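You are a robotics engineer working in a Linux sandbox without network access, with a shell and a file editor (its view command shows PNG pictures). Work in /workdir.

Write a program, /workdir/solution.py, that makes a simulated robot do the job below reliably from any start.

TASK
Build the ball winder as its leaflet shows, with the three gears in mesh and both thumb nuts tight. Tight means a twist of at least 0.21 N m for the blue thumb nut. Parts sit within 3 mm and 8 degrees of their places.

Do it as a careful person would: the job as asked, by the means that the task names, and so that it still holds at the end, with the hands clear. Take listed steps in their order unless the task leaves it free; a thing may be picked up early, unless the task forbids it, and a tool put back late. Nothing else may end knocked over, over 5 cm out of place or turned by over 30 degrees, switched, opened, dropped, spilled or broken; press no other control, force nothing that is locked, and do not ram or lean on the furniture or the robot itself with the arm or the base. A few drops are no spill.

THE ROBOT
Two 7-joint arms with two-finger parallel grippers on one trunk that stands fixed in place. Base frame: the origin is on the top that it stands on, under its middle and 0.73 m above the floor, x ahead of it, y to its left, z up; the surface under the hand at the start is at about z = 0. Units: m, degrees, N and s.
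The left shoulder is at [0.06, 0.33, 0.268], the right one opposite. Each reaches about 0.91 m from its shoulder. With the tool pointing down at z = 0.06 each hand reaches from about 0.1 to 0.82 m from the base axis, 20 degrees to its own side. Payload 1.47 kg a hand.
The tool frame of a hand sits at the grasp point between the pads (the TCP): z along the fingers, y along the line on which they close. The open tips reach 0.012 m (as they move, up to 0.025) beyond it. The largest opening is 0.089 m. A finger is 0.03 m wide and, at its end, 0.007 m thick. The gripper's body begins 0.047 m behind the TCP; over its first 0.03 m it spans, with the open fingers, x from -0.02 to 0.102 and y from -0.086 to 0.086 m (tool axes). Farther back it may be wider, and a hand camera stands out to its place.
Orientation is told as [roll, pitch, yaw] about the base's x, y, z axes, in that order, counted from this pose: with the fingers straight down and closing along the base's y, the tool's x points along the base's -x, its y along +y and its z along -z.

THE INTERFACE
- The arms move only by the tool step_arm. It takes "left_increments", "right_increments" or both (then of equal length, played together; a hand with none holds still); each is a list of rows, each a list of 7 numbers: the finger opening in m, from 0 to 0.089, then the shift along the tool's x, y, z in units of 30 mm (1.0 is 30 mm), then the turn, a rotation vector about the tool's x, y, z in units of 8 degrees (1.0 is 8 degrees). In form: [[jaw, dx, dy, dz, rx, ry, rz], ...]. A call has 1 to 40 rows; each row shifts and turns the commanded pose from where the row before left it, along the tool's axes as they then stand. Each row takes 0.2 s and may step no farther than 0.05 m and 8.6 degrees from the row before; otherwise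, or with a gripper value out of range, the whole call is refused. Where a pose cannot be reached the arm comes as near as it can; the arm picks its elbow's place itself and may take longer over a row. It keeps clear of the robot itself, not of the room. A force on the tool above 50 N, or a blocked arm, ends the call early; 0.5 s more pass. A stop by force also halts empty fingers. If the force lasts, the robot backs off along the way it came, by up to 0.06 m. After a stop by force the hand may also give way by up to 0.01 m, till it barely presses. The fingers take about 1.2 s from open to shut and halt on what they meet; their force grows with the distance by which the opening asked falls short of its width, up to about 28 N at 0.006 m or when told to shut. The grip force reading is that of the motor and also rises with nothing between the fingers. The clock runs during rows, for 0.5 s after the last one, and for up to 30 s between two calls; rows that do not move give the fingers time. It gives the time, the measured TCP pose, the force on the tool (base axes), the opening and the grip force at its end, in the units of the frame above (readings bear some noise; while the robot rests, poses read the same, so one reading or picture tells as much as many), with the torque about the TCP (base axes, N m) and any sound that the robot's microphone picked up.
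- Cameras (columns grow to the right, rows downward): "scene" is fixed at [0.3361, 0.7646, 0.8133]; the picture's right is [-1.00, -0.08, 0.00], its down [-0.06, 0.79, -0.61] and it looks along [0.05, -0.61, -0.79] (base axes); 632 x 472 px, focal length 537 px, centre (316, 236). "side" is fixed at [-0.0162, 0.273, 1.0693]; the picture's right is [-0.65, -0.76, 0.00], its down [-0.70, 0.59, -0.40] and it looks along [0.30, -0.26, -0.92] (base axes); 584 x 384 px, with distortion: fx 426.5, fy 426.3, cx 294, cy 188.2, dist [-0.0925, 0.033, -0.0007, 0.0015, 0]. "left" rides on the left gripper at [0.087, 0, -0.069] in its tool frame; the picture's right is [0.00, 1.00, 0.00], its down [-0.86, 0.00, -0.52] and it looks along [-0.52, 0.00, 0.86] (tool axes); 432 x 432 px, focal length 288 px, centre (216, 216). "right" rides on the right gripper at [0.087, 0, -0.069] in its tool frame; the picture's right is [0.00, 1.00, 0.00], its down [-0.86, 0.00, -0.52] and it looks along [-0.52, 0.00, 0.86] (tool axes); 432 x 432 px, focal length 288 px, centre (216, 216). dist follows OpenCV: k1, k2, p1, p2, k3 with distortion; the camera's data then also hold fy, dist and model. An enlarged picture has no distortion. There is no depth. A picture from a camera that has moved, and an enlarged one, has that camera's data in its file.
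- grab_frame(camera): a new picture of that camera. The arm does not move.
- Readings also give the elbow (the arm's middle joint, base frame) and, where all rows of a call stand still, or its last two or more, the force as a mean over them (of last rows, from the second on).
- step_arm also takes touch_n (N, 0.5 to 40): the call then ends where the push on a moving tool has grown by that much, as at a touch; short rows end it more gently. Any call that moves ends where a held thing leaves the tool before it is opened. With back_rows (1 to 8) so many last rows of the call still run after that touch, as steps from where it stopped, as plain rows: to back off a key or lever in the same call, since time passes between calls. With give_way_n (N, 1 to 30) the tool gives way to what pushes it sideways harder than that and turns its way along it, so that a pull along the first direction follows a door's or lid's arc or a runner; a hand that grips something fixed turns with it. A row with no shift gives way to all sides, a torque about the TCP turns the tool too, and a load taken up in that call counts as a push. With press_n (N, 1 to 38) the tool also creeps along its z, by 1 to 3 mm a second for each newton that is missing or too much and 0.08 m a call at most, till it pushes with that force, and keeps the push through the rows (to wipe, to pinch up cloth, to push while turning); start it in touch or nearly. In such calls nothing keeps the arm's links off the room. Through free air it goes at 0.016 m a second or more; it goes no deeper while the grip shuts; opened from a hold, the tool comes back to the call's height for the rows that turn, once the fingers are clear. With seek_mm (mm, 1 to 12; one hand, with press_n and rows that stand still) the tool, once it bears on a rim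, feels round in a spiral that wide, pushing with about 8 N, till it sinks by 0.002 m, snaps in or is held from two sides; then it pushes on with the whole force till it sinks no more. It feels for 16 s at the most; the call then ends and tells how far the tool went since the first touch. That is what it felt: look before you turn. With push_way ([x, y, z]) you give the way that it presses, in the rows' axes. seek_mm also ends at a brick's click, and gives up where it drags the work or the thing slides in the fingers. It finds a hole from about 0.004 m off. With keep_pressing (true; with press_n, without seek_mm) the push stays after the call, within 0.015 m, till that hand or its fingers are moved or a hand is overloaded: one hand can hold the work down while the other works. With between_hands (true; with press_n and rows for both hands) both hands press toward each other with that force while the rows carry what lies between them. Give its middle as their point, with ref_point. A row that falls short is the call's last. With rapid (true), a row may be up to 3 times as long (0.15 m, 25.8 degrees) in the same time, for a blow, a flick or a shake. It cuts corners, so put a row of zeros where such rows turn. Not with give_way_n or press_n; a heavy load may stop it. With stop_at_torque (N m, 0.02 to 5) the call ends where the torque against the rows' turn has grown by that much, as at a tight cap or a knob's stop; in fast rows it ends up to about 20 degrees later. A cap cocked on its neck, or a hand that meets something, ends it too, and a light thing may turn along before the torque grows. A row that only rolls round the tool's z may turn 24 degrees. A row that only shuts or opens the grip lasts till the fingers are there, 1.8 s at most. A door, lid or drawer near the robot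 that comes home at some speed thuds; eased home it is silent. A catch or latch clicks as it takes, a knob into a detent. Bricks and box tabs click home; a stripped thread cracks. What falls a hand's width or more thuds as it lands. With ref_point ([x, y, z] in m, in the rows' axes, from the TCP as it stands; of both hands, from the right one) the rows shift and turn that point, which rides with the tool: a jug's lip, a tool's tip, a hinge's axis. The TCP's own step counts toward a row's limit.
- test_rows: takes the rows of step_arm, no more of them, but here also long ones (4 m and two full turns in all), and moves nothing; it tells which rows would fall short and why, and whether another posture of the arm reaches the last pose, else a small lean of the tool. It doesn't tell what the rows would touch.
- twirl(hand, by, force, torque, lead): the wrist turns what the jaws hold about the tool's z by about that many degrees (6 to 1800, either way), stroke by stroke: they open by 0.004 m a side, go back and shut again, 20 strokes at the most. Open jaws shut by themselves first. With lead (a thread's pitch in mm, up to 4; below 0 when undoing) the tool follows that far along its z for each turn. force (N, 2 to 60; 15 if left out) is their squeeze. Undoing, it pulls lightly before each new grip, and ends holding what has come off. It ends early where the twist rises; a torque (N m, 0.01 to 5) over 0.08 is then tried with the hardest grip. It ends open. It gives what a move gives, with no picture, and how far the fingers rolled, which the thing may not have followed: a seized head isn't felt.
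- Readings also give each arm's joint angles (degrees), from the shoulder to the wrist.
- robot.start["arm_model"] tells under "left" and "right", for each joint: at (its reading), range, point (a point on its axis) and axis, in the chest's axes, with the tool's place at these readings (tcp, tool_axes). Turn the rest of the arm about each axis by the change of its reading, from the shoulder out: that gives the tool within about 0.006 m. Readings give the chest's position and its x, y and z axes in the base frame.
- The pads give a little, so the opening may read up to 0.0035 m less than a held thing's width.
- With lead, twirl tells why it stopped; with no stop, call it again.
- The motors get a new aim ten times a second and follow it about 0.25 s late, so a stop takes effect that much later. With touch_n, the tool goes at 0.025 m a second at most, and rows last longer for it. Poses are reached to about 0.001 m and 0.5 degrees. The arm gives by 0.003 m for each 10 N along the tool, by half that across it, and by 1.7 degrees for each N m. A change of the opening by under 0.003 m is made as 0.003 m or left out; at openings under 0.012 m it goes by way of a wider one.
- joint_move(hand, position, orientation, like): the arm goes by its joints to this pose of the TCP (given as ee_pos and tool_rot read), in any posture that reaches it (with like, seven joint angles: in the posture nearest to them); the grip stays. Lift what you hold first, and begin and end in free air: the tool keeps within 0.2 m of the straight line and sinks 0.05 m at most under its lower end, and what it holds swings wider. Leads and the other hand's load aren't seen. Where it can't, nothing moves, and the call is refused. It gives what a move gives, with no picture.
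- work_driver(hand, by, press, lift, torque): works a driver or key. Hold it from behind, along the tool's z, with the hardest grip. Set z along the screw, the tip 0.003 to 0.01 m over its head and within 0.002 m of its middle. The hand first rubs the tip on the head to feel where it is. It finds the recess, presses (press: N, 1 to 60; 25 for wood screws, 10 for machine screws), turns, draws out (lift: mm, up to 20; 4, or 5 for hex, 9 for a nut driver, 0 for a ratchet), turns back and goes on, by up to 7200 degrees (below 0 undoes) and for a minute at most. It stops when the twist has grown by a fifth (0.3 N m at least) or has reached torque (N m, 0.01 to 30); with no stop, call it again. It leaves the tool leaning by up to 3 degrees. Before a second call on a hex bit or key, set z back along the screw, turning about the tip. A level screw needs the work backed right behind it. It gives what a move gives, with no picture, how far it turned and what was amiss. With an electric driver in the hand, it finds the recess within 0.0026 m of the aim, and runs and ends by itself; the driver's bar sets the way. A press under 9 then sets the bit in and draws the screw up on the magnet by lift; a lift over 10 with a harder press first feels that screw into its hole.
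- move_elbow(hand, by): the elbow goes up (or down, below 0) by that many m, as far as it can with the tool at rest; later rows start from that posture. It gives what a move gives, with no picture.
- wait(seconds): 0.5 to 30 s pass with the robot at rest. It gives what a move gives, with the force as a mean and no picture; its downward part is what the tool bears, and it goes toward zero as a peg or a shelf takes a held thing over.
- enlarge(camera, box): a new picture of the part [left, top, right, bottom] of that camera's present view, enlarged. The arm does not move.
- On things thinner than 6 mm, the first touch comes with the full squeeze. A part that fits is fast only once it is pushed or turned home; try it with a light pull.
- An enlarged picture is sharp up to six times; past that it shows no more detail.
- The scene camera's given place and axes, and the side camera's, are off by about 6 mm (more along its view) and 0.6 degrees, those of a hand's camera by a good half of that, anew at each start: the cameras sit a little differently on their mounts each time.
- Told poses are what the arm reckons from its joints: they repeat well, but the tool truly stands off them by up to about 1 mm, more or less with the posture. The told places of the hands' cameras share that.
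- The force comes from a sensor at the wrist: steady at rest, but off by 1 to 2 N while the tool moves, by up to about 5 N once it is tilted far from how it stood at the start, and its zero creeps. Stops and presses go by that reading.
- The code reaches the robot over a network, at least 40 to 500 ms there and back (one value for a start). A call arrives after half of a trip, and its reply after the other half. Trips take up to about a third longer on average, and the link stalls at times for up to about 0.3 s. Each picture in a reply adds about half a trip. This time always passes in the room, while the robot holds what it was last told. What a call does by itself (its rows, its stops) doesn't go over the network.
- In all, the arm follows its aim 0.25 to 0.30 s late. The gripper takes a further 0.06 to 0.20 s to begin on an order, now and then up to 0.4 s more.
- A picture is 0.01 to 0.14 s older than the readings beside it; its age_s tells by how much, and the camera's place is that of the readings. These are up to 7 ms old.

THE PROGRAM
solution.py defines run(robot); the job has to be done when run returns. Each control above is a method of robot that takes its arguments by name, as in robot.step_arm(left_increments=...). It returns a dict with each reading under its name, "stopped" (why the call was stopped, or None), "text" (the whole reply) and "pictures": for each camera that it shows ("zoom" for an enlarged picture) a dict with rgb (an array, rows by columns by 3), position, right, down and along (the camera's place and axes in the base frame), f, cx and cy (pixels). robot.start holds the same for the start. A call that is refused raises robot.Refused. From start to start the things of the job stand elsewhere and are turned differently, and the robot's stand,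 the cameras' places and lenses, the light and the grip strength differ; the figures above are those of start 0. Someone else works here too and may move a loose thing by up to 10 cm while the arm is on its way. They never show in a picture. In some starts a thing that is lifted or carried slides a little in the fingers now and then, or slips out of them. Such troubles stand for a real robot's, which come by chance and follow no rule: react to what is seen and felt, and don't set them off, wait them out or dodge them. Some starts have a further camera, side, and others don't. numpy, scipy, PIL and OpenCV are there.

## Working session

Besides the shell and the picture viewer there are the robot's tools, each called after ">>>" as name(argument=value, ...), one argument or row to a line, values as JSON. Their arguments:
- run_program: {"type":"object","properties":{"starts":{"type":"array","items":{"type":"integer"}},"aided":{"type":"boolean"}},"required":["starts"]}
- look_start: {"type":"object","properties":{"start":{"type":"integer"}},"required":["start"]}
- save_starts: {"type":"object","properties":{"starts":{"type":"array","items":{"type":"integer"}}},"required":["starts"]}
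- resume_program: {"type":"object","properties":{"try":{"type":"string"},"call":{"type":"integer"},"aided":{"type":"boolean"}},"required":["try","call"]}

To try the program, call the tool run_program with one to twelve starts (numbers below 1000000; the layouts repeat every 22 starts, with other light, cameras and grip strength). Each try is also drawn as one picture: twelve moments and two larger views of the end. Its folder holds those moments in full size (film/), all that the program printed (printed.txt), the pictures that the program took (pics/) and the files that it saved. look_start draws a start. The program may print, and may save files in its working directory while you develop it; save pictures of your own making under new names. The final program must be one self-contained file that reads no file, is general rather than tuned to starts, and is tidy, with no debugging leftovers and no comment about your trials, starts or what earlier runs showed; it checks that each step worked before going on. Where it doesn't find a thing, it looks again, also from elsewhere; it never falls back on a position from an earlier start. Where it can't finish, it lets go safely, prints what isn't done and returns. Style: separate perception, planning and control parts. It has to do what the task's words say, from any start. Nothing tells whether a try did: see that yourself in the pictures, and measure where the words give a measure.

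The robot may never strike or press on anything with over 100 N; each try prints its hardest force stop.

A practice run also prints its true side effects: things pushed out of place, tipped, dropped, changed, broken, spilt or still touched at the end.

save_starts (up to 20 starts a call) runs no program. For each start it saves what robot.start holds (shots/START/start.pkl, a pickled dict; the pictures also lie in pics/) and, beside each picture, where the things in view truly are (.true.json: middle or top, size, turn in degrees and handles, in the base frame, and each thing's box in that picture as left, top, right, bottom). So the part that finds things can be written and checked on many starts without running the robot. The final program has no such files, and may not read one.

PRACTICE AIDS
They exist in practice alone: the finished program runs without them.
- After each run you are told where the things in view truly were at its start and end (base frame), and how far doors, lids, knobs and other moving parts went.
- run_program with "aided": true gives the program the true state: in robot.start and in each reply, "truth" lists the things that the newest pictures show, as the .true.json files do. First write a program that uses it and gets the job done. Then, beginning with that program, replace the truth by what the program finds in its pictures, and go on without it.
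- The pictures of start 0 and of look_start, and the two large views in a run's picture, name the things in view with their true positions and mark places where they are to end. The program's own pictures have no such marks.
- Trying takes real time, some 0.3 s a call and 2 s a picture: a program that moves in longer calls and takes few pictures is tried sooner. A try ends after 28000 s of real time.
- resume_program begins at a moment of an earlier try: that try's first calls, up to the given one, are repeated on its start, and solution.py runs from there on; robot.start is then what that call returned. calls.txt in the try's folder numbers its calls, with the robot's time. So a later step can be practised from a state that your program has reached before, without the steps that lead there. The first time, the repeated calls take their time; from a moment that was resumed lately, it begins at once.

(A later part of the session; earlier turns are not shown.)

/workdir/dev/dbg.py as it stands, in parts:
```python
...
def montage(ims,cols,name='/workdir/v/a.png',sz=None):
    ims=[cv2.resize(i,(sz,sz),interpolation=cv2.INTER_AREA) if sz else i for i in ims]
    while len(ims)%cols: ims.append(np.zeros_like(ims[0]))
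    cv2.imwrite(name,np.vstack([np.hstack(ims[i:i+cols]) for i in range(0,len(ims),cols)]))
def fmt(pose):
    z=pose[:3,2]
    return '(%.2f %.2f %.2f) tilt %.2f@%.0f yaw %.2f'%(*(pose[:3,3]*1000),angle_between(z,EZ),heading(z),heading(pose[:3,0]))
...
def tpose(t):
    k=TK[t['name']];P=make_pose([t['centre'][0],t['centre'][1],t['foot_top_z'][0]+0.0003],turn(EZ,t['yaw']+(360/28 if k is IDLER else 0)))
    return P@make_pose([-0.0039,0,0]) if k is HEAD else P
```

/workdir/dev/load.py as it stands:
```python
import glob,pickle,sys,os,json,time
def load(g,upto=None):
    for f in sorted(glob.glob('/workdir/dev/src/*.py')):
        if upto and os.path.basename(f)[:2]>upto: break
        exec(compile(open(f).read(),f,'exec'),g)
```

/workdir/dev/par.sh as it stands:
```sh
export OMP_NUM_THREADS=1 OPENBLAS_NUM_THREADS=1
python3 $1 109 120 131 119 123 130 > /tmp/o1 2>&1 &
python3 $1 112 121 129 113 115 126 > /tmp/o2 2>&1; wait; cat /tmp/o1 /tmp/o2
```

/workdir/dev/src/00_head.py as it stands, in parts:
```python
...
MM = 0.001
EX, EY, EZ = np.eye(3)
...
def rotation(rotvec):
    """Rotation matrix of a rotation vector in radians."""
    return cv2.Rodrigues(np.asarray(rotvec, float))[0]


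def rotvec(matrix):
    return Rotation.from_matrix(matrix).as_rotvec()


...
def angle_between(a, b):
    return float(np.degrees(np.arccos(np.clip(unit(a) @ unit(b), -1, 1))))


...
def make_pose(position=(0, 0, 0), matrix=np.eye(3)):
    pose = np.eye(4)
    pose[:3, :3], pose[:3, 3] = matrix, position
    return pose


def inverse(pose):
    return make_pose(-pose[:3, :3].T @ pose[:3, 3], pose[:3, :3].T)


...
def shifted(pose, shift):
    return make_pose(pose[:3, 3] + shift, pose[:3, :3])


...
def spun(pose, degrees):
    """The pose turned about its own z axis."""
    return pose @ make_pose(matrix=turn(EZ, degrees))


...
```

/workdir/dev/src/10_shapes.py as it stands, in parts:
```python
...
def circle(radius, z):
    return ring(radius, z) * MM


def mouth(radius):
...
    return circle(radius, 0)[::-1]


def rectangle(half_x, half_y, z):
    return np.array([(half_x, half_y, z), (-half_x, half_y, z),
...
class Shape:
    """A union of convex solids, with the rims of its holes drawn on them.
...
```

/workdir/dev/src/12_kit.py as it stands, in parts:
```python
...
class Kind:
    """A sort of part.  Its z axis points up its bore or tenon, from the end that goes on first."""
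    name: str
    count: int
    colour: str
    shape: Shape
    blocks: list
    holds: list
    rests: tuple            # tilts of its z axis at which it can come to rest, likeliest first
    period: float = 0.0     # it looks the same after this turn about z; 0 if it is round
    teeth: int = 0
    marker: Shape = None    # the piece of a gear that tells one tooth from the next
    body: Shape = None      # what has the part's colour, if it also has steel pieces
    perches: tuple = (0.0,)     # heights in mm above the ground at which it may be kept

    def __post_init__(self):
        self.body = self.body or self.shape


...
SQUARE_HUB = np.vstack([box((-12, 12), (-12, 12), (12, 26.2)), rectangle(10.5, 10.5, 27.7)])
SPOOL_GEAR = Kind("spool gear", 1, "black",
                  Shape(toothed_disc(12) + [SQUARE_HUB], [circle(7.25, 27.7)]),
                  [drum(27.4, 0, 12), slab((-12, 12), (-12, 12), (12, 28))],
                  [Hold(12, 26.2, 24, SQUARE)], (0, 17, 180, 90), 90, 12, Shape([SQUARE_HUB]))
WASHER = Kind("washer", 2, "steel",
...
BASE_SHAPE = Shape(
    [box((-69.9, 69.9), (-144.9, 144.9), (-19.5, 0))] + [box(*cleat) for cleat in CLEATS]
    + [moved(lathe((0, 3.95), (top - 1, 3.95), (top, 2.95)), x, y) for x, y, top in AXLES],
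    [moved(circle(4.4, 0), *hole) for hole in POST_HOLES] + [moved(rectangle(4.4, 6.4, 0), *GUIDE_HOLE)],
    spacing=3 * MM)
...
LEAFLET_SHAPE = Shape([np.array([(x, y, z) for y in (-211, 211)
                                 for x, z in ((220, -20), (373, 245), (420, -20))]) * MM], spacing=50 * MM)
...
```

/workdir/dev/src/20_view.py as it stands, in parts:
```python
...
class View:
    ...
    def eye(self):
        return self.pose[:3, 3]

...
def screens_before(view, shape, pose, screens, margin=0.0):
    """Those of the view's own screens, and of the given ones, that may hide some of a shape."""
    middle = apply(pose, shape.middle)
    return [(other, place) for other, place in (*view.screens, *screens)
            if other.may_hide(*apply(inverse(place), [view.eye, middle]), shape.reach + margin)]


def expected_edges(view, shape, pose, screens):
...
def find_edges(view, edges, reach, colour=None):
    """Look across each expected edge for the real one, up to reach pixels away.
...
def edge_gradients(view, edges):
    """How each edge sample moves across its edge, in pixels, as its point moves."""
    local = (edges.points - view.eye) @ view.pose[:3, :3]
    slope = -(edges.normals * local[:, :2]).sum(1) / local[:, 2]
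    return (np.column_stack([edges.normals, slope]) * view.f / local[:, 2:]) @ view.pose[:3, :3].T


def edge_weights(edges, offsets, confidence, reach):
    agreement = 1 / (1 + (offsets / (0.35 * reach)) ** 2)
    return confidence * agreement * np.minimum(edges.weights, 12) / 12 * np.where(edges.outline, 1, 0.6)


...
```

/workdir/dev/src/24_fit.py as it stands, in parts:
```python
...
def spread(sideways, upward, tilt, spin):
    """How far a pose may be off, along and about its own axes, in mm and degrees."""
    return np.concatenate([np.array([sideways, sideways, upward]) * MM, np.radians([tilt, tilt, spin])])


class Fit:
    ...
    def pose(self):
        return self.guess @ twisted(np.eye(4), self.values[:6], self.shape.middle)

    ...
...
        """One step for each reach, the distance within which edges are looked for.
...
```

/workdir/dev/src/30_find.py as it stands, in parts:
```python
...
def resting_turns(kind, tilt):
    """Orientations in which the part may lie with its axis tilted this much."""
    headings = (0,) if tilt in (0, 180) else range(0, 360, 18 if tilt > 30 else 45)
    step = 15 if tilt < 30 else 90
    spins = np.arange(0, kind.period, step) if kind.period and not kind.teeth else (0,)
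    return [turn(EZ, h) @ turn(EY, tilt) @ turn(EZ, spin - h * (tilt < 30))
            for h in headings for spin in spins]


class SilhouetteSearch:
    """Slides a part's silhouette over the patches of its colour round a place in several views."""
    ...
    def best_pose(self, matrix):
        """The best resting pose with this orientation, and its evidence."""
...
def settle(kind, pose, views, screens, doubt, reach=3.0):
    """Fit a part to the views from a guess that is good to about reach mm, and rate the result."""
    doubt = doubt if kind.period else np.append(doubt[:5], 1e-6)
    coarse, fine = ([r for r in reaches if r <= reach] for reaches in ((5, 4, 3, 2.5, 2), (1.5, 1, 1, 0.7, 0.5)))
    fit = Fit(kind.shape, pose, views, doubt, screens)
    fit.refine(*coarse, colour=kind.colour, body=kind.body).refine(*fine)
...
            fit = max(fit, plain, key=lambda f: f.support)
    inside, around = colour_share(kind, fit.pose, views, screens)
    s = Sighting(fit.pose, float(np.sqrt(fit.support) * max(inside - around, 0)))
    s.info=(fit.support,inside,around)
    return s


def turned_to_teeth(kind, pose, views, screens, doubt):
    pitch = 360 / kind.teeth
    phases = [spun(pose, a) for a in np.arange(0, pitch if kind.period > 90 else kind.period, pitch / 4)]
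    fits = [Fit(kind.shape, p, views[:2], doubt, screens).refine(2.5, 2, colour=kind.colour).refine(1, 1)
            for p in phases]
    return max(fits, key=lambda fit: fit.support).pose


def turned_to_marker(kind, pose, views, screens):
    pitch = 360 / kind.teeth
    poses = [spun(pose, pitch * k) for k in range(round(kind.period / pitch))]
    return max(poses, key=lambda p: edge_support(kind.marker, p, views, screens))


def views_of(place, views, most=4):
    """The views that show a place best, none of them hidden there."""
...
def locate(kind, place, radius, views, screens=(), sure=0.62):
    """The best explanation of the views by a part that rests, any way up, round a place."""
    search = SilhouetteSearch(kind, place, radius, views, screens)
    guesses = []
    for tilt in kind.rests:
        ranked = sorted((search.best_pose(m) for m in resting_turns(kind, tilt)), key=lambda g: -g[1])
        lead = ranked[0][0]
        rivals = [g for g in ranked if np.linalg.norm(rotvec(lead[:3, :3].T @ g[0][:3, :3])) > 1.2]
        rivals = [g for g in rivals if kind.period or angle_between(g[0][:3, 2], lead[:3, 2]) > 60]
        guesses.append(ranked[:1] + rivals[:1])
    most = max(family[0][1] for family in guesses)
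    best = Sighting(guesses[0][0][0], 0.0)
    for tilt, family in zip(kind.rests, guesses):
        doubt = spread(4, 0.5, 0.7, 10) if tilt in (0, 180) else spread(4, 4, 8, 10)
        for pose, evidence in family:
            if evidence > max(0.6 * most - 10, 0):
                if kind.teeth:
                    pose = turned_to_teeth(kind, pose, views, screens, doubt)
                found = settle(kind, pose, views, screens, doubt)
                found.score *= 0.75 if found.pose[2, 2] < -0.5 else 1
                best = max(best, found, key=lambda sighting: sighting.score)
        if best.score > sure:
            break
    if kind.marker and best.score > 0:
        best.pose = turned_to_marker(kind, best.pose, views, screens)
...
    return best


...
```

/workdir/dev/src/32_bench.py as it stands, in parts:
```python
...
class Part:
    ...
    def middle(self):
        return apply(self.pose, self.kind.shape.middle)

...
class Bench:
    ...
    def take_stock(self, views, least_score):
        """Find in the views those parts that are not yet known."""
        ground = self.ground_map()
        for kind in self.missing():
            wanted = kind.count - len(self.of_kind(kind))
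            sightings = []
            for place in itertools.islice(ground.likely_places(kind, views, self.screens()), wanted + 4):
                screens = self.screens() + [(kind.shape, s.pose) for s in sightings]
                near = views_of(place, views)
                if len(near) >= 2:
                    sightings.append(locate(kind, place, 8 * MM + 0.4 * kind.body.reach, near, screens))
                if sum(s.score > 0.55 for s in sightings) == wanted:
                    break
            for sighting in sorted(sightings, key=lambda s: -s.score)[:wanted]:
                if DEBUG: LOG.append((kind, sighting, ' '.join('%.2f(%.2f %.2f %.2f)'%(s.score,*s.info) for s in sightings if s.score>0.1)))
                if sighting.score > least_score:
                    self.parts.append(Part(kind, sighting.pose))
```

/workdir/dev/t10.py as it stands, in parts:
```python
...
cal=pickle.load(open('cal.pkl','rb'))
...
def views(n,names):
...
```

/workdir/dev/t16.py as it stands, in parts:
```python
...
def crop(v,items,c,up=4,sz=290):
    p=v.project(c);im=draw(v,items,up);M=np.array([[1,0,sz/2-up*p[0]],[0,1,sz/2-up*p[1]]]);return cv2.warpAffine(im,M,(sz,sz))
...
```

View /workdir/v/a.png

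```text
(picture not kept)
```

```bash
cd /workdir/dev; python3 - <<'EOF'
p='src/12_kit.py';s=open(p).read()
s=s.replace('''def mouth(radius):
    """The rim of a bore in a part's underside."""
    return circle(radius, 0)[::-1]


''','')
s=s.replace("90, 12)","90, 12, Shape([SQUARE_HUB]))")
s=s.replace("# the small piece of a gear","# the piece of a gear")
open(p,'w').write(s)
p='src/30_find.py';s=open(p).read()
s=s.replace("""    if coarse and fit.support < 0.5:
        plain = Fit(kind.shape, pose, views, doubt, screens).refine(*coarse, *fine)
        fit = max(fit, plain, key=lambda f: f.support)
""","""    lying = abs(pose[2, 2]) < 0.5
    for slide in (0, 5, -5, 10, -10)[:5 if lying else 1] if coarse else ():
        if fit.support < 0.55:
            guess = pose @ make_pose(slide * MM * EZ)
            plain = Fit(kind.shape, guess, views, doubt, screens).refine(*coarse, *fine)
            fit = max(fit, plain, key=lambda f: f.support)
""")
s=s.replace("np.arange(0, pitch if kind.marker else kind.period, pitch / 4)","np.arange(0, pitch if kind.period > 90 else kind.period, pitch / 4)")
open(p,'w').write(s)
p='src/32_bench.py';s=open(p).read()
s=s.replace("locate(kind, place, 14 * MM, near, screens)","locate(kind, place, 8 * MM + 0.4 * kind.body.reach, near, screens)")
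open(p,'w').write(s)
EOF
grep -n "def mouth" src/*; bash par.sh t10.py
```

```text
src/10_shapes.py:30:def mouth(radius):
== 109 31.5s 22
  spool gear     0.30 (216.24 343.38 14.41) tilt 13.57@178 yaw 107.87 | d 3.3 tilt 0 yaw -167 0.30(0.16 0.81 0.05)
  missing []
== 120 30.4s 22
  tension post   0.41 (255.23 -454.46 9.30) tilt 0.01@-114 yaw -0.00 | d 0.6 tilt 0 yaw -47 0.57(0.42 0.90 0.02) 0.41(0.33 0.72 0.02)
  missing []
== 131 22.3s 22
  missing []
== 119 24.0s 22
  winding spool  0.36 (139.25 -186.48 26.15) tilt 92.08@-177 yaw 1.49 | d 4.9 tilt 90 yaw -87 0.12(0.12 0.64 0.28) 0.36(0.38 0.68 0.10) 0.14(0.20 0.54 0.13)
  missing []
== 123 22.2s 22
  winding spool  0.39 (152.84 68.45 14.98) tilt 89.13@176 yaw 178.14 | d 2.7 tilt 90 yaw -94 0.39(0.66 0.68 0.19)
  missing []
== 130 27.7s 22
  missing []
== 112 33.9s 22
  spool gear     0.36 (272.80 460.97 8.07) tilt 11.77@57 yaw 47.28 | d 2.7 tilt 0 yaw -47 0.36(0.21 0.81 0.04)
  missing []
== 121 38.1s 22
  missing []
== 129 33.9s 22
  missing []
== 113 33.3s 22
  missing []
== 115 21.9s 22
  thumb nut      0.75 (121.15 201.29 0.12) tilt 0.03@-165 yaw -0.00 | d 0.3 tilt 11 yaw -130 0.75(0.74 0.88 0.01) 0.83(0.74 0.98 0.01)
  missing []
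== 126 21.7s 22
  missing []
```

```bash
cd /workdir/dev; cat > t17.py <<'EOF'
import sys; A=sys.argv[1:]; sys.argv=sys.argv[:1]; __name__='x'
exec(open('t10.py').read())
exec(open('t16.py').read().split('ims=[]')[0].split("read())\n")[1])
ims=[]
for n in (109,112):
    V,truth=views(n,('survey','first','base'));B=cal[n,'right'][1];S=[(BASE_SHAPE,B),(LEAFLET_SHAPE,B)]
    t=[t for t in truth if 'black' in t['name']][0];k=SPOOL_GEAR;c=np.array(t['centre']);near=views_of(c,V)
    P=tpose(t);print('truth',fmt(P))
    s=settle(k,P,near,S,spread(4,.5,.7,10),1.5);print(fmt(s.pose),s.info)
    ims+=[crop(v,[(k.shape,s.pose)],c) for v in (near*2)[:4]]
    g,e=SilhouetteSearch(k,c,0.02,near,S).best_pose(np.eye(3));print('search',fmt(g))
    for a in np.arange(0,90,7.5):
        f=Fit(k.shape,spun(g,a),near[:2],spread(4,.5,.7,10),S).refine(2.5,2,colour='black');x=fmt(f.pose);f.refine(1,1)
        f2=Fit(k.shape,spun(g,a),near[:2],spread(4,.5,.7,10),S).refine(2.5,2,1,1)
        print(a,x,'%.2f'%f.support,'|',fmt(f2.pose),'%.2f'%f2.support)
    ims+=[crop(v,[(k.shape,g)],c) for v in (near*2)[:2]]
montage(ims,6)
EOF
python3 t17.py
```

```text
truth (215.00 346.00 9.30) tilt 0.00@0 yaw -167.00
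(214.99 345.34 9.17) tilt 0.01@-161 yaw -166.92 (np.float64(0.31878090934989795), 0.8557989582798727, 0.038710199429042316)
search (213.00 345.50 8.90) tilt 0.00@0 yaw 0.00
0.0 (213.10 345.57 8.89) tilt 0.02@-40 yaw 0.13 0.11 | (213.70 345.29 8.90) tilt 0.07@12 yaw -0.18 0.12
7.5 (213.04 345.39 8.92) tilt 0.04@103 yaw 8.49 0.19 | (214.02 345.49 8.94) tilt 0.04@-1 yaw 11.08 0.22
15.0 (214.14 345.50 8.92) tilt 0.04@-75 yaw 14.11 0.34 | (214.67 345.37 8.89) tilt 0.10@179 yaw 13.21 0.34
22.5 (212.47 345.34 8.90) tilt 0.01@132 yaw 20.09 0.16 | (213.19 345.34 8.91) tilt 0.14@5 yaw 18.88 0.15
30.0 (213.05 345.76 8.88) tilt 0.02@-19 yaw 30.09 0.11 | (213.73 345.18 8.89) tilt 0.06@15 yaw 29.43 0.12
37.5 (213.01 345.35 8.93) tilt 0.03@107 yaw 38.53 0.17 | (213.61 345.56 8.96) tilt 0.05@7 yaw 40.06 0.18
45.0 (214.07 345.51 8.93) tilt 0.04@-73 yaw 44.14 0.30 | (214.71 345.36 8.88) tilt 0.06@-176 yaw 43.17 0.31
52.5 (212.43 345.32 8.90) tilt 0.01@120 yaw 50.11 0.14 | (212.81 345.44 8.92) tilt 0.08@0 yaw 48.57 0.13
60.0 (213.01 345.73 8.89) tilt 0.01@-32 yaw 60.11 0.08 | (213.88 345.15 8.89) tilt 0.06@19 yaw 59.48 0.09
67.5 (212.98 345.34 8.93) tilt 0.03@110 yaw 68.55 0.16 | (213.76 345.61 8.96) tilt 0.07@4 yaw 70.39 0.17
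75.0 (214.03 345.43 8.92) tilt 0.05@-76 yaw 74.29 0.30 | (214.69 345.34 8.88) tilt 0.06@-157 yaw 73.23 0.30
82.5 (212.54 345.32 8.91) tilt 0.02@74 yaw 80.25 0.16 | (212.62 345.37 8.92) tilt 0.08@19 yaw 79.27 0.14
truth (272.00 462.00 9.30) tilt 0.00@0 yaw -47.00
(272.35 460.76 9.30) tilt 0.05@160 yaw -47.24 (np.float64(0.45547187337154804), 0.8356791331080357, 0.01897576175046298)
search (276.00 463.00 8.90) tilt 0.00@0 yaw 0.00
0.0 (276.86 463.18 8.90) tilt 0.01@56 yaw -0.57 0.11 | (276.32 463.50 8.91) tilt 0.04@164 yaw 0.91 0.10
7.5 (275.26 462.67 8.90) tilt 0.00@-115 yaw 6.84 0.11 | (275.15 462.92 8.88) tilt 0.05@25 yaw 6.18 0.10
15.0 (275.17 462.81 8.88) tilt 0.02@23 yaw 17.18 0.14 | (275.04 462.92 8.86) tilt 0.06@32 yaw 18.69 0.13
22.5 (275.36 462.63 8.88) tilt 0.01@-69 yaw 20.59 0.16 | (275.21 462.96 8.86) tilt 0.01@129 yaw 20.43 0.15
30.0 (276.31 463.01 8.89) tilt 0.01@-3 yaw 30.69 0.12 | (275.72 463.20 8.90) tilt 0.01@65 yaw 32.29 0.13
37.5 (275.55 462.67 8.90) tilt 0.01@-21 yaw 36.15 0.14 | (274.98 462.75 8.88) tilt 0.03@33 yaw 36.60 0.14
45.0 (275.17 462.84 8.88) tilt 0.02@48 yaw 47.18 0.16 | (274.92 462.99 8.88) tilt 0.08@35 yaw 48.68 0.15
52.5 (275.30 462.75 8.89) tilt 0.01@78 yaw 50.67 0.18 | (275.07 462.97 8.88) tilt 0.03@86 yaw 50.33 0.17
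60.0 (276.75 463.00 8.89) tilt 0.01@4 yaw 59.78 0.11 | (275.44 463.23 8.91) tilt 0.02@61 yaw 62.93 0.12
67.5 (275.06 462.69 8.90) tilt 0.01@-150 yaw 67.34 0.14 | (275.11 462.73 8.88) tilt 0.04@41 yaw 66.16 0.13
75.0 (275.46 462.92 8.89) tilt 0.04@30 yaw 77.04 0.12 | (275.50 463.26 8.91) tilt 0.10@45 yaw 78.19 0.11
82.5 (275.46 462.81 8.90) tilt 0.03@33 yaw 80.89 0.14 | (275.44 463.17 8.90) tilt 0.08@42 yaw 80.89 0.13
```

View /workdir/v/a.png

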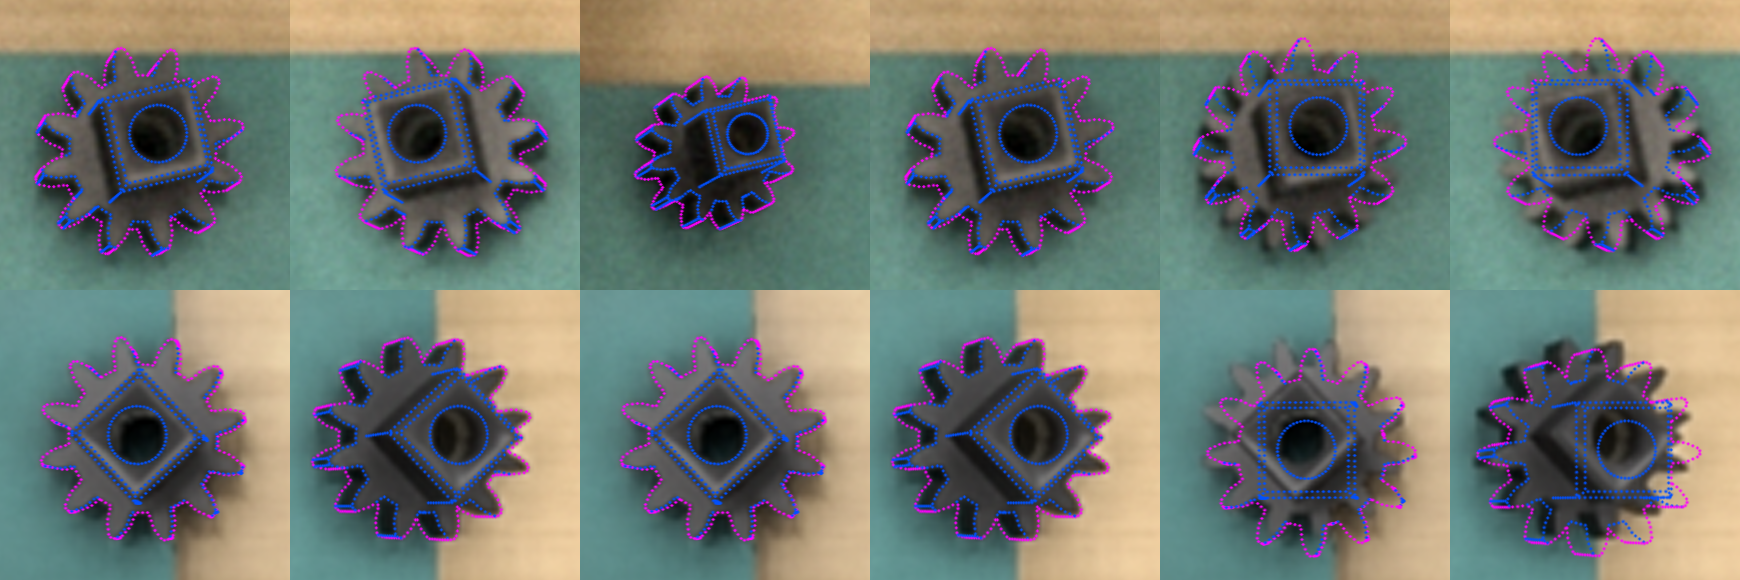

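```bash
cd /workdir/dev; python3 - <<'EOF'
p='src/30_find.py';s=open(p).read()
s=s.replace("""    step = 15 if tilt < 30 else 90
    spins = np.arange(0, kind.period, step) if kind.period and not kind.teeth else (0,)
""","""    if kind.teeth:
        spins = np.linspace(0, 360 / kind.teeth, 6 if tilt == 0 else 3 if tilt < 30 else 1, endpoint=False)
    else:
        spins = np.arange(0, max(kind.period, 1), 15 if tilt < 30 else 90)
""")
a=s.index("def turned_to_teeth");b=s.index("def turned_to_marker")
s=s[:a]+s[b:]
s=s.replace("""                if kind.teeth:
                    pose = turned_to_teeth(kind, pose, views, screens, doubt)
""","")
s=s.replace("""        rivals = [g for g in ranked if np.linalg.norm(rotvec(lead[:3, :3].T @ g[0][:3, :3])) > 1.2]
        rivals = [g for g in rivals if kind.period or angle_between(g[0][:3, 2], lead[:3, 2]) > 60]
""","""        axis = 0 if kind.period == 360 and not kind.teeth else 2
        rivals = [g for g in ranked if angle_between(g[0][:3, axis], lead[:3, axis]) > 70]
""")
open(p,'w').write(s)
EOF
bash par.sh t10.py; sed -n 1,140p src/30_find.py
```

```text
== 109 30.5s 22
  missing []
== 120 32.4s 22
  tension post   0.41 (255.23 -454.46 9.30) tilt 0.01@-114 yaw -0.00 | d 0.6 tilt 0 yaw -47 0.57(0.42 0.90 0.02) 0.41(0.33 0.72 0.02)
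  missing []
== 131 28.2s 22
  missing []
== 119 30.9s 22
  winding spool  0.36 (139.25 -186.48 26.15) tilt 92.08@-177 yaw 1.49 | d 4.9 tilt 90 yaw -87 0.12(0.12 0.64 0.28) 0.36(0.38 0.68 0.10) 0.14(0.20 0.54 0.13)
  missing []
== 123 21.9s 22
  winding spool  0.39 (152.84 68.45 14.98) tilt 89.13@176 yaw 178.14 | d 2.7 tilt 90 yaw -94 0.39(0.66 0.68 0.19)
  missing []
== 130 31.9s 22
  missing []
== 112 25.6s 22
  missing []
== 121 26.3s 22
  missing []
== 129 29.1s 22
  missing []
== 113 29.5s 22
  missing []
== 115 24.1s 22
  thumb nut      0.75 (121.15 201.29 0.12) tilt 0.03@-165 yaw -0.00 | d 0.3 tilt 11 yaw -130 0.75(0.74 0.88 0.01) 0.83(0.74 0.98 0.01)
  missing []
== 126 27.3s 22
  missing []


@dataclass
class Sighting:
    """A pose that explains some pictures, and how well it does, from 0 to 1."""
    pose: np.ndarray
    score: float


def resting_turns(kind, tilt):
    """Orientations in which the part may lie with its axis tilted this much."""
    headings = (0,) if tilt in (0, 180) else range(0, 360, 18 if tilt > 30 else 45)
    if kind.teeth:
        spins = np.linspace(0, 360 / kind.teeth, 6 if tilt == 0 else 3 if tilt < 30 else 1, endpoint=False)
    else:
        spins = np.arange(0, max(kind.period, 1), 15 if tilt < 30 else 90)
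    return [turn(EZ, h) @ turn(EY, tilt) @ turn(EZ, spin - h * (tilt < 30))
            for h in headings for spin in spins]


class SilhouetteSearch:
    """Slides a part's silhouette over the patches of its colour round a place in several views."""
    CELL = 1.2 * MM

    def __init__(self, kind, place, radius, views, screens):
        self.shape, self.body, self.place = kind.shape, kind.body, place
        self.half = int(1.4 * kind.body.reach / self.CELL)
        self.slack = int((1.3 * radius + 0.02 + 0.6 * kind.body.reach) / self.CELL)
        steps = np.arange(-radius, radius + MM, 1.5 * MM)
        self.grid = np.array(list(itertools.product(place[0] + steps, place[1] + steps,
                                                    np.array(kind.perches) * MM)))
        self.base = views[0].optics.base
        self.patches = [self._patch(view, kind.colour, screens) for view in views]

    def _patch(self, view, colour, screens):
        zoom = 1 / (view.scale(self.place) * self.CELL)
        evidence = (view.likeness(colour) - 0.5) * ~(view.hidden | view.mask(screens))
        evidence = cv2.GaussianBlur(evidence, (0, 0), 0.4 / zoom)
        side = 2 * (self.half + self.slack) + 1
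        corner = side // 2 - zoom * view.project(self.place)
        return view, zoom, cv2.warpAffine(evidence, np.column_stack([zoom * np.eye(2), corner]), (side, side))

    def best_pose(self, matrix):
        """The best resting pose with this orientation, and its evidence."""
        corners = (self.body.corners - self.body.middle) @ matrix.T
        feet = (self.shape.corners - self.body.middle) @ matrix.T
        feet = feet[feet[:, 2] < feet[:, 2].min() + BOARD_LEVEL]
        feet = feet[::len(feet) // 60 + 1]
        heights = (ground_level(self.base, self.grid[:, None] + feet) - feet[:, 2]).max(1)
        middles = self.grid + heights[:, None] * EZ
        reference = np.append(self.place[:2], np.median(heights))
        total = np.zeros(len(middles))
        for view, zoom, patch in self.patches:
            pixels = (view.project(reference + corners) - view.project(reference)) * zoom + self.half
            stamp = np.zeros((2 * self.half + 1,) * 2, np.uint8)
            for solid in np.split(pixels, np.cumsum([len(s) for s in self.body.solids[:-1]])):
                paint_hull(stamp, solid)
            sums = cv2.matchTemplate(patch, stamp.astype(np.float32), cv2.TM_CCORR)
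            at = (view.project(middles) - view.project(self.place)) * zoom + self.slack
            at = np.clip(at.round().astype(int), 0, 2 * self.slack)
            total += sums[at[:, 1], at[:, 0]]
        best = total.argmax()
        return make_pose(middles[best] - matrix @ self.body.middle, matrix), total[best]


def edge_support(shape, pose, views, screens):
    return Fit(shape, pose, views, spread(1, 1, 1, 1), screens).refine(0.5).support


def colour_share(kind, pose, views, screens):
    """How much of the part's silhouette has its colour, and how much of a band around it."""
    inside, around = [], []
    for view in views:
        free, likeness = ~(view.hidden | view.mask(screens)), view.likeness(kind.colour)
        body = view.mask([(kind.body, pose)])
        near, far = (view.mask([(kind.shape, pose)], grow) for grow in (1.5 * MM, 5 * MM))
        inside.append(likeness[body & free])
        around.append(likeness[far & ~near & free])
    return tuple(float(np.concatenate(shares + [[0]]).mean()) for shares in (inside, around))


def settle(kind, pose, views, screens, doubt, reach=3.0):
    """Fit a part to the views from a guess that is good to about reach mm, and rate the result."""
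    doubt = doubt if kind.period else np.append(doubt[:5], 1e-6)
    coarse, fine = ([r for r in reaches if r <= reach] for reaches in ((5, 4, 3, 2.5, 2), (1.5, 1, 1, 0.7, 0.5)))
    fit = Fit(kind.shape, pose, views, doubt, screens)
    fit.refine(*coarse, colour=kind.colour, body=kind.body).refine(*fine)
    lying = abs(pose[2, 2]) < 0.5
    for slide in (0, 5, -5, 10, -10)[:5 if lying else 1] if coarse else ():
        if fit.support < 0.55:
            guess = pose @ make_pose(slide * MM * EZ)
            plain = Fit(kind.shape, guess, views, doubt, screens).refine(*coarse, *fine)
            fit = max(fit, plain, key=lambda f: f.support)
    inside, around = colour_share(kind, fit.pose, views, screens)
    s = Sighting(fit.pose, float(np.sqrt(fit.support) * max(inside - around, 0)))
    s.info=(fit.support,inside,around)
    return s


def turned_to_marker(kind, pose, views, screens):
    pitch = 360 / kind.teeth
    poses = [spun(pose, pitch * k) for k in range(round(kind.period / pitch))]
    return max(poses, key=lambda p: edge_support(kind.marker, p, views, screens))


def views_of(place, views, most=4):
    """The views that show a place best, none of them hidden there."""
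    def off_centre(view):
        return distance(view.project(place), view.size / 2)

    def shows(view):
        pixel = view.project(place)
        return view.inside(pixel, 4) and not view.hidden[int(pixel[1]), int(pixel[0])]

    return sorted(filter(shows, views), key=off_centre)[:most]


def locate(kind, place, radius, views, screens=(), sure=0.62):
    """The best explanation of the views by a part that rests, any way up, round a place."""
    search = SilhouetteSearch(kind, place, radius, views, screens)
    guesses = []
    for tilt in kind.rests:
        ranked = sorted((search.best_pose(m) for m in resting_turns(kind, tilt)), key=lambda g: -g[1])
        lead = ranked[0][0]
        axis = 0 if kind.period == 360 and not kind.teeth else 2
        rivals = [g for g in ranked if angle_between(g[0][:3, axis], lead[:3, axis]) > 70]
        guesses.append(ranked[:1] + rivals[:1])
    most = max(family[0][1] for family in guesses)
    best = Sighting(guesses[0][0][0], 0.0)
    for tilt, family in zip(kind.rests, guesses):
        doubt = spread(4, 0.5, 0.7, 10) if tilt in (0, 180) else spread(4, 4, 8, 10)
        for pose, evidence in family:
            if evidence > max(0.6 * most - 10, 0):
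                found = settle(kind, pose, views, screens, doubt)
                found.score *= 0.75 if found.pose[2, 2] < -0.5 else 1
                best = max(best, found, key=lambda sighting: sighting.score)
        if best.score > sure:
            break
    if kind.marker and best.score > 0:
        best.pose = turned_to_marker(kind, best.pose, views, screens)
```

```bash
cd /workdir/dev; cp -r src /tmp/src_ctx3; cat > src/24_fit.py <<'EOF'


def twisted(twist):
    """The pose that a shift, twist[:3], and a rotation vector, twist[3:], lead to."""
    return make_pose(twist[:3], rotation(twist[3:]))


WOBBLE = 0.3 * MM           # how far the tool stands off its told pose, posture by posture
MOUNT_SPREAD = np.array([3 * MM, 3 * MM, 6 * MM, 0.006, 0.006, 0.006])


def spread(sideways, upward, tilt, spin):
    """How far a pose may be off, along and about its own axes, in mm and degrees."""
    return np.concatenate([np.array([sideways, sideways, upward]) * MM, np.radians([tilt, tilt, spin])])


class Fit:
    """Brings a shape's edges onto the edges in some views, by least squares.

    The doubt holds along and about the axes of a frame, by default at the
    shape's middle.  Riders are further (shape, pose) pairs that move with it.
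    Besides the pose the fit finds each view's wobble and, when calibrating, a
    correction to the mount of the camera that took the views.
    """

    def __init__(self, shape, pose, views, doubt, screens=(), frame=None, riders=(),
                 wobble=WOBBLE, calibrating=False):
        self.pieces, self.views = [(shape, pose), *riders], views
        self.frame = pose @ make_pose(shape.middle) if frame is None else frame
        self.screens = [[screens_before(view, *piece, [*screens, *self.pieces[:i], *self.pieces[i + 1:]], doubt[0])
                         for i, piece in enumerate(self.pieces)] for view in views]
        mount = MOUNT_SPREAD if calibrating else np.zeros(6)
        self.prior = np.maximum(np.concatenate([doubt, mount, np.full(3 * len(views), wobble)]), 1e-7) ** -2.0
        self.values = np.zeros(len(self.prior))
        self.support = self.seen = 0.0

    @property
    def motion(self):
        return self.frame @ twisted(self.values[:6]) @ inverse(self.frame)

    @property
    def pose(self):
        return self.motion @ self.pieces[0][1]

    @property
    def mount_change(self):
        return twisted(self.values[6:12])

    def motion_in(self, number):
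        """How the shape seems to have moved, as seen in one of the views."""
        camera = self.views[number].pose
        wobbled = shifted(self.motion, self.values[12 + 3 * number:15 + 3 * number])
        return camera @ inverse(self.mount_change) @ inverse(camera) @ wobbled

    def refine(self, *reaches_mm, colour=None, body=None):
        """One step for each reach, the distance within which edges are looked for.

        With a colour, only the outline counts; with a body, only that piece of the shape.
        """
        for reach in reaches_mm:
            normal, pull = np.diag(self.prior), -self.prior * self.values
            matched = self.seen = 0.0
            for number, (view, screens) in enumerate(zip(self.views, self.screens)):
                for (shape, pose), before in zip(self.pieces, screens):
                    edges = expected_edges(view, body or shape, self.motion_in(number) @ pose, before)
                    if len(edges.points) >= 5:
                        scale = view.scale(edges.points.mean(0))
                        pixels = max(2.0, reach * MM * scale)
                        offsets, confidence = find_edges(view, edges, pixels, colour)
                        rows, weights = self._rows(number, edges), edge_weights(edges, offsets, confidence, pixels)
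                        normal += rows.T @ (rows * weights[:, None])
                        pull += rows.T @ (weights * offsets)
                        share = edges.weights / scale * np.where(edges.outline, 1, 0.3)
                        matched += share @ (confidence * np.exp(-0.5 * (offsets / (0.6 + 0.15 * MM * scale)) ** 2))
                        self.seen += share.sum()
            self.values = self.values + np.linalg.solve(normal, pull)
            self.support = matched / max(self.seen, 1e-9)
            self.errors = np.sqrt(np.diag(np.linalg.inv(normal)))  #DBG
        return self

    def _rows(self, number, edges):
        """How each edge sample moves in a view as each of the values changes."""
        view = self.views[number]
        slopes, own, camera = edge_gradients(view, edges), self.frame[:3, :3], view.pose[:3, :3]
        pivot = self.frame[:3, 3] + own @ self.values[:3]
        rows = np.zeros((len(slopes), len(self.values)))
        rows[:, :12] = np.hstack([slopes @ own, np.cross(edges.points - pivot, slopes) @ own,
                                  -slopes @ camera, -np.cross(edges.points - view.eye, slopes) @ camera])
        rows[:, 12 + 3 * number:15 + 3 * number] = slopes
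        return rows
EOF
sed -n 140,200p src/30_find.py; sed -n 1,75p src/20_view.py
```

```text
        best.pose = turned_to_marker(kind, best.pose, views, screens)
        best = settle(kind, best.pose, views, screens, spread(1, 1, 2, 2), 0.7)
    return best


class GroundMap:
    """What the views say about each spot of a level plane over the bench."""

    def __init__(self, frame, xs, ys, cell):
        self.cell = cell
        x, y = np.meshgrid(np.arange(*xs, cell), np.arange(*ys, cell), indexing="ij")
        self.local = np.stack([x, y, np.zeros_like(x)], -1)
        self.points = apply(frame, self.local)

    def spot(self, index, z):
        return np.append(self.points[index][:2], z)

    def likeness(self, material, z, views, screens=()):
        """The mean likeness at height z; less where few views see a spot."""
        total, count = np.zeros((2, *self.points.shape[:2]), np.float32)
        for view in views:
            pixels = view.project(self.points * [1, 1, 0] + z * EZ)
            free = (~(view.hidden | view.mask(screens, 2 * MM))).astype(np.float32)
            seen = sample(free, pixels) * view.inside(pixels)
            total += seen * sample(view.likeness(material), pixels)
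            count += seen
        return total / (count + 0.5)

    def likely_places(self, kind, views, screens):
        """Places where the colour and size of a patch suit the part, the likeliest first."""
        z = MAT_LEVEL + min(kind.body.middle[2], 25 * MM)
        likeness = self.likeness(kind.colour, z, views, screens)
        size = max(kind.body.high[0], 8 * MM) / self.cell
        peaks = cv2.GaussianBlur(likeness, (0, 0), 0.55 * size) - cv2.GaussianBlur(likeness, (0, 0), 1.8 * size)
        while peaks.max() > 0.08:
            index = np.unravel_index(peaks.argmax(), peaks.shape)
            yield self.spot(index, z)
            cv2.circle(peaks, (int(index[1]), int(index[0])), int(size + 6 * MM / self.cell), 0, -1)


# =============================================================================
# PERCEPTION
# =============================================================================

CAMERA_IN_TOOL = make_pose([0.087, 0, -0.069],
                           np.array([[0, 1, 0], unit([-0.8556, 0, -0.5177]),
                                     unit([-0.5177, 0, 0.8556])]).T)
TINTS = np.array([[1, -1, 0], [0, -0.8, 0.8], [0.053, 0.053, 0.053]], np.float32)
EDGE_COLOURS = np.array([[0.2, 0.35, 0.15], [0.9, -0.9, 0], [0.4, 0.4, -0.8]], np.float32)


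def tints(rgb):
    """Colours as two ratios, which hardly depend on the light, and a weakly weighted brightness."""
    return np.log(np.asarray(rgb, np.float32) + 8) @ TINTS.T


@functools.cache
def colour_odds(material):
    """How likely the material is to show each colour of a 64 x 64 x 64 table."""
    scatter, *shades = MATERIALS[material]
    shades = tints(shades)
    colours = tints(np.indices((64, 64, 64)).reshape(3, -1).T * 4 + 1.5)
    misses = []
    for start, run in zip(shades, np.diff(shades, axis=0)):
        share = np.clip((colours - start) @ run / (run @ run), 0, 1)
        misses.append(((colours - start - share[:, None] * run) ** 2).sum(1))
    volume = scatter ** 2 * (distance(shades[0], shades[-1]) + 2.7 * scatter)
    return (1 + np.min(misses, axis=0) / (2 * scatter) ** 2) ** -3 / volume


@functools.cache
def likeness_table(material):
    """From 0 to 1: how much each colour speaks for the material, before each of the BACKDROPS."""
    own = colour_odds(material) + 0.09 * colour_odds("steel") * (material in GLOSSY)
    others = np.max([colour_odds(m) for m in MATERIALS if m != material and m not in BACKDROPS[-1]], axis=0)
    rivals = [0.12 * others + sum(colour_odds(m) for m in grounds if m != material) for grounds in BACKDROPS]
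    return np.array([own / (own + rival) for rival in rivals], np.float32)


@dataclass
class Optics:
    """How one camera differs from its data sheet, and the base's pose once that is known."""
    mount_error: np.ndarray = field(default_factory=lambda: np.eye(4))
    gains: np.ndarray = field(default_factory=lambda: np.ones(3))
    base: np.ndarray = None

    def balance_on_mat(self, views):
        """Set the colour gains so that the mat shows its usual tint."""
        pixels = np.vstack([view.rgb[(view.backdrop == 0) & ~view.hidden][::7] for view in views])
        cast = np.median(tints(pixels), 0) - tints(MATERIALS["mat"][2])
        self.gains = np.exp(np.linalg.solve(TINTS, -cast * [1, 1, 0]))


class View:
    """A picture together with the pose of the camera that took it.

    The screens are (shape, pose) pairs of things that stand in the camera's way.
    """

    def __init__(self, picture, optics, screens=()):
        self.picture, self.optics = picture, optics
        self.rgb = picture["rgb"]
        self.f = picture["f"]
        self.centre = np.array([picture["cx"], picture["cy"]]) - 0.5
        self.size = np.array(self.rgb.shape[1::-1])
        axes = np.array([picture["right"], picture["down"], picture["along"]], float).T
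        self.told = make_pose(picture["position"], Rotation.from_matrix(axes).as_matrix())
        self.pose = self.told @ optics.mount_error
        self.screens = [screen for screen in screens if self.may_show(*screen)]
        self._smoothed, self._likeness = {}, {}

    def renewed(self):
        """The same picture under the camera's latest calibration."""
```

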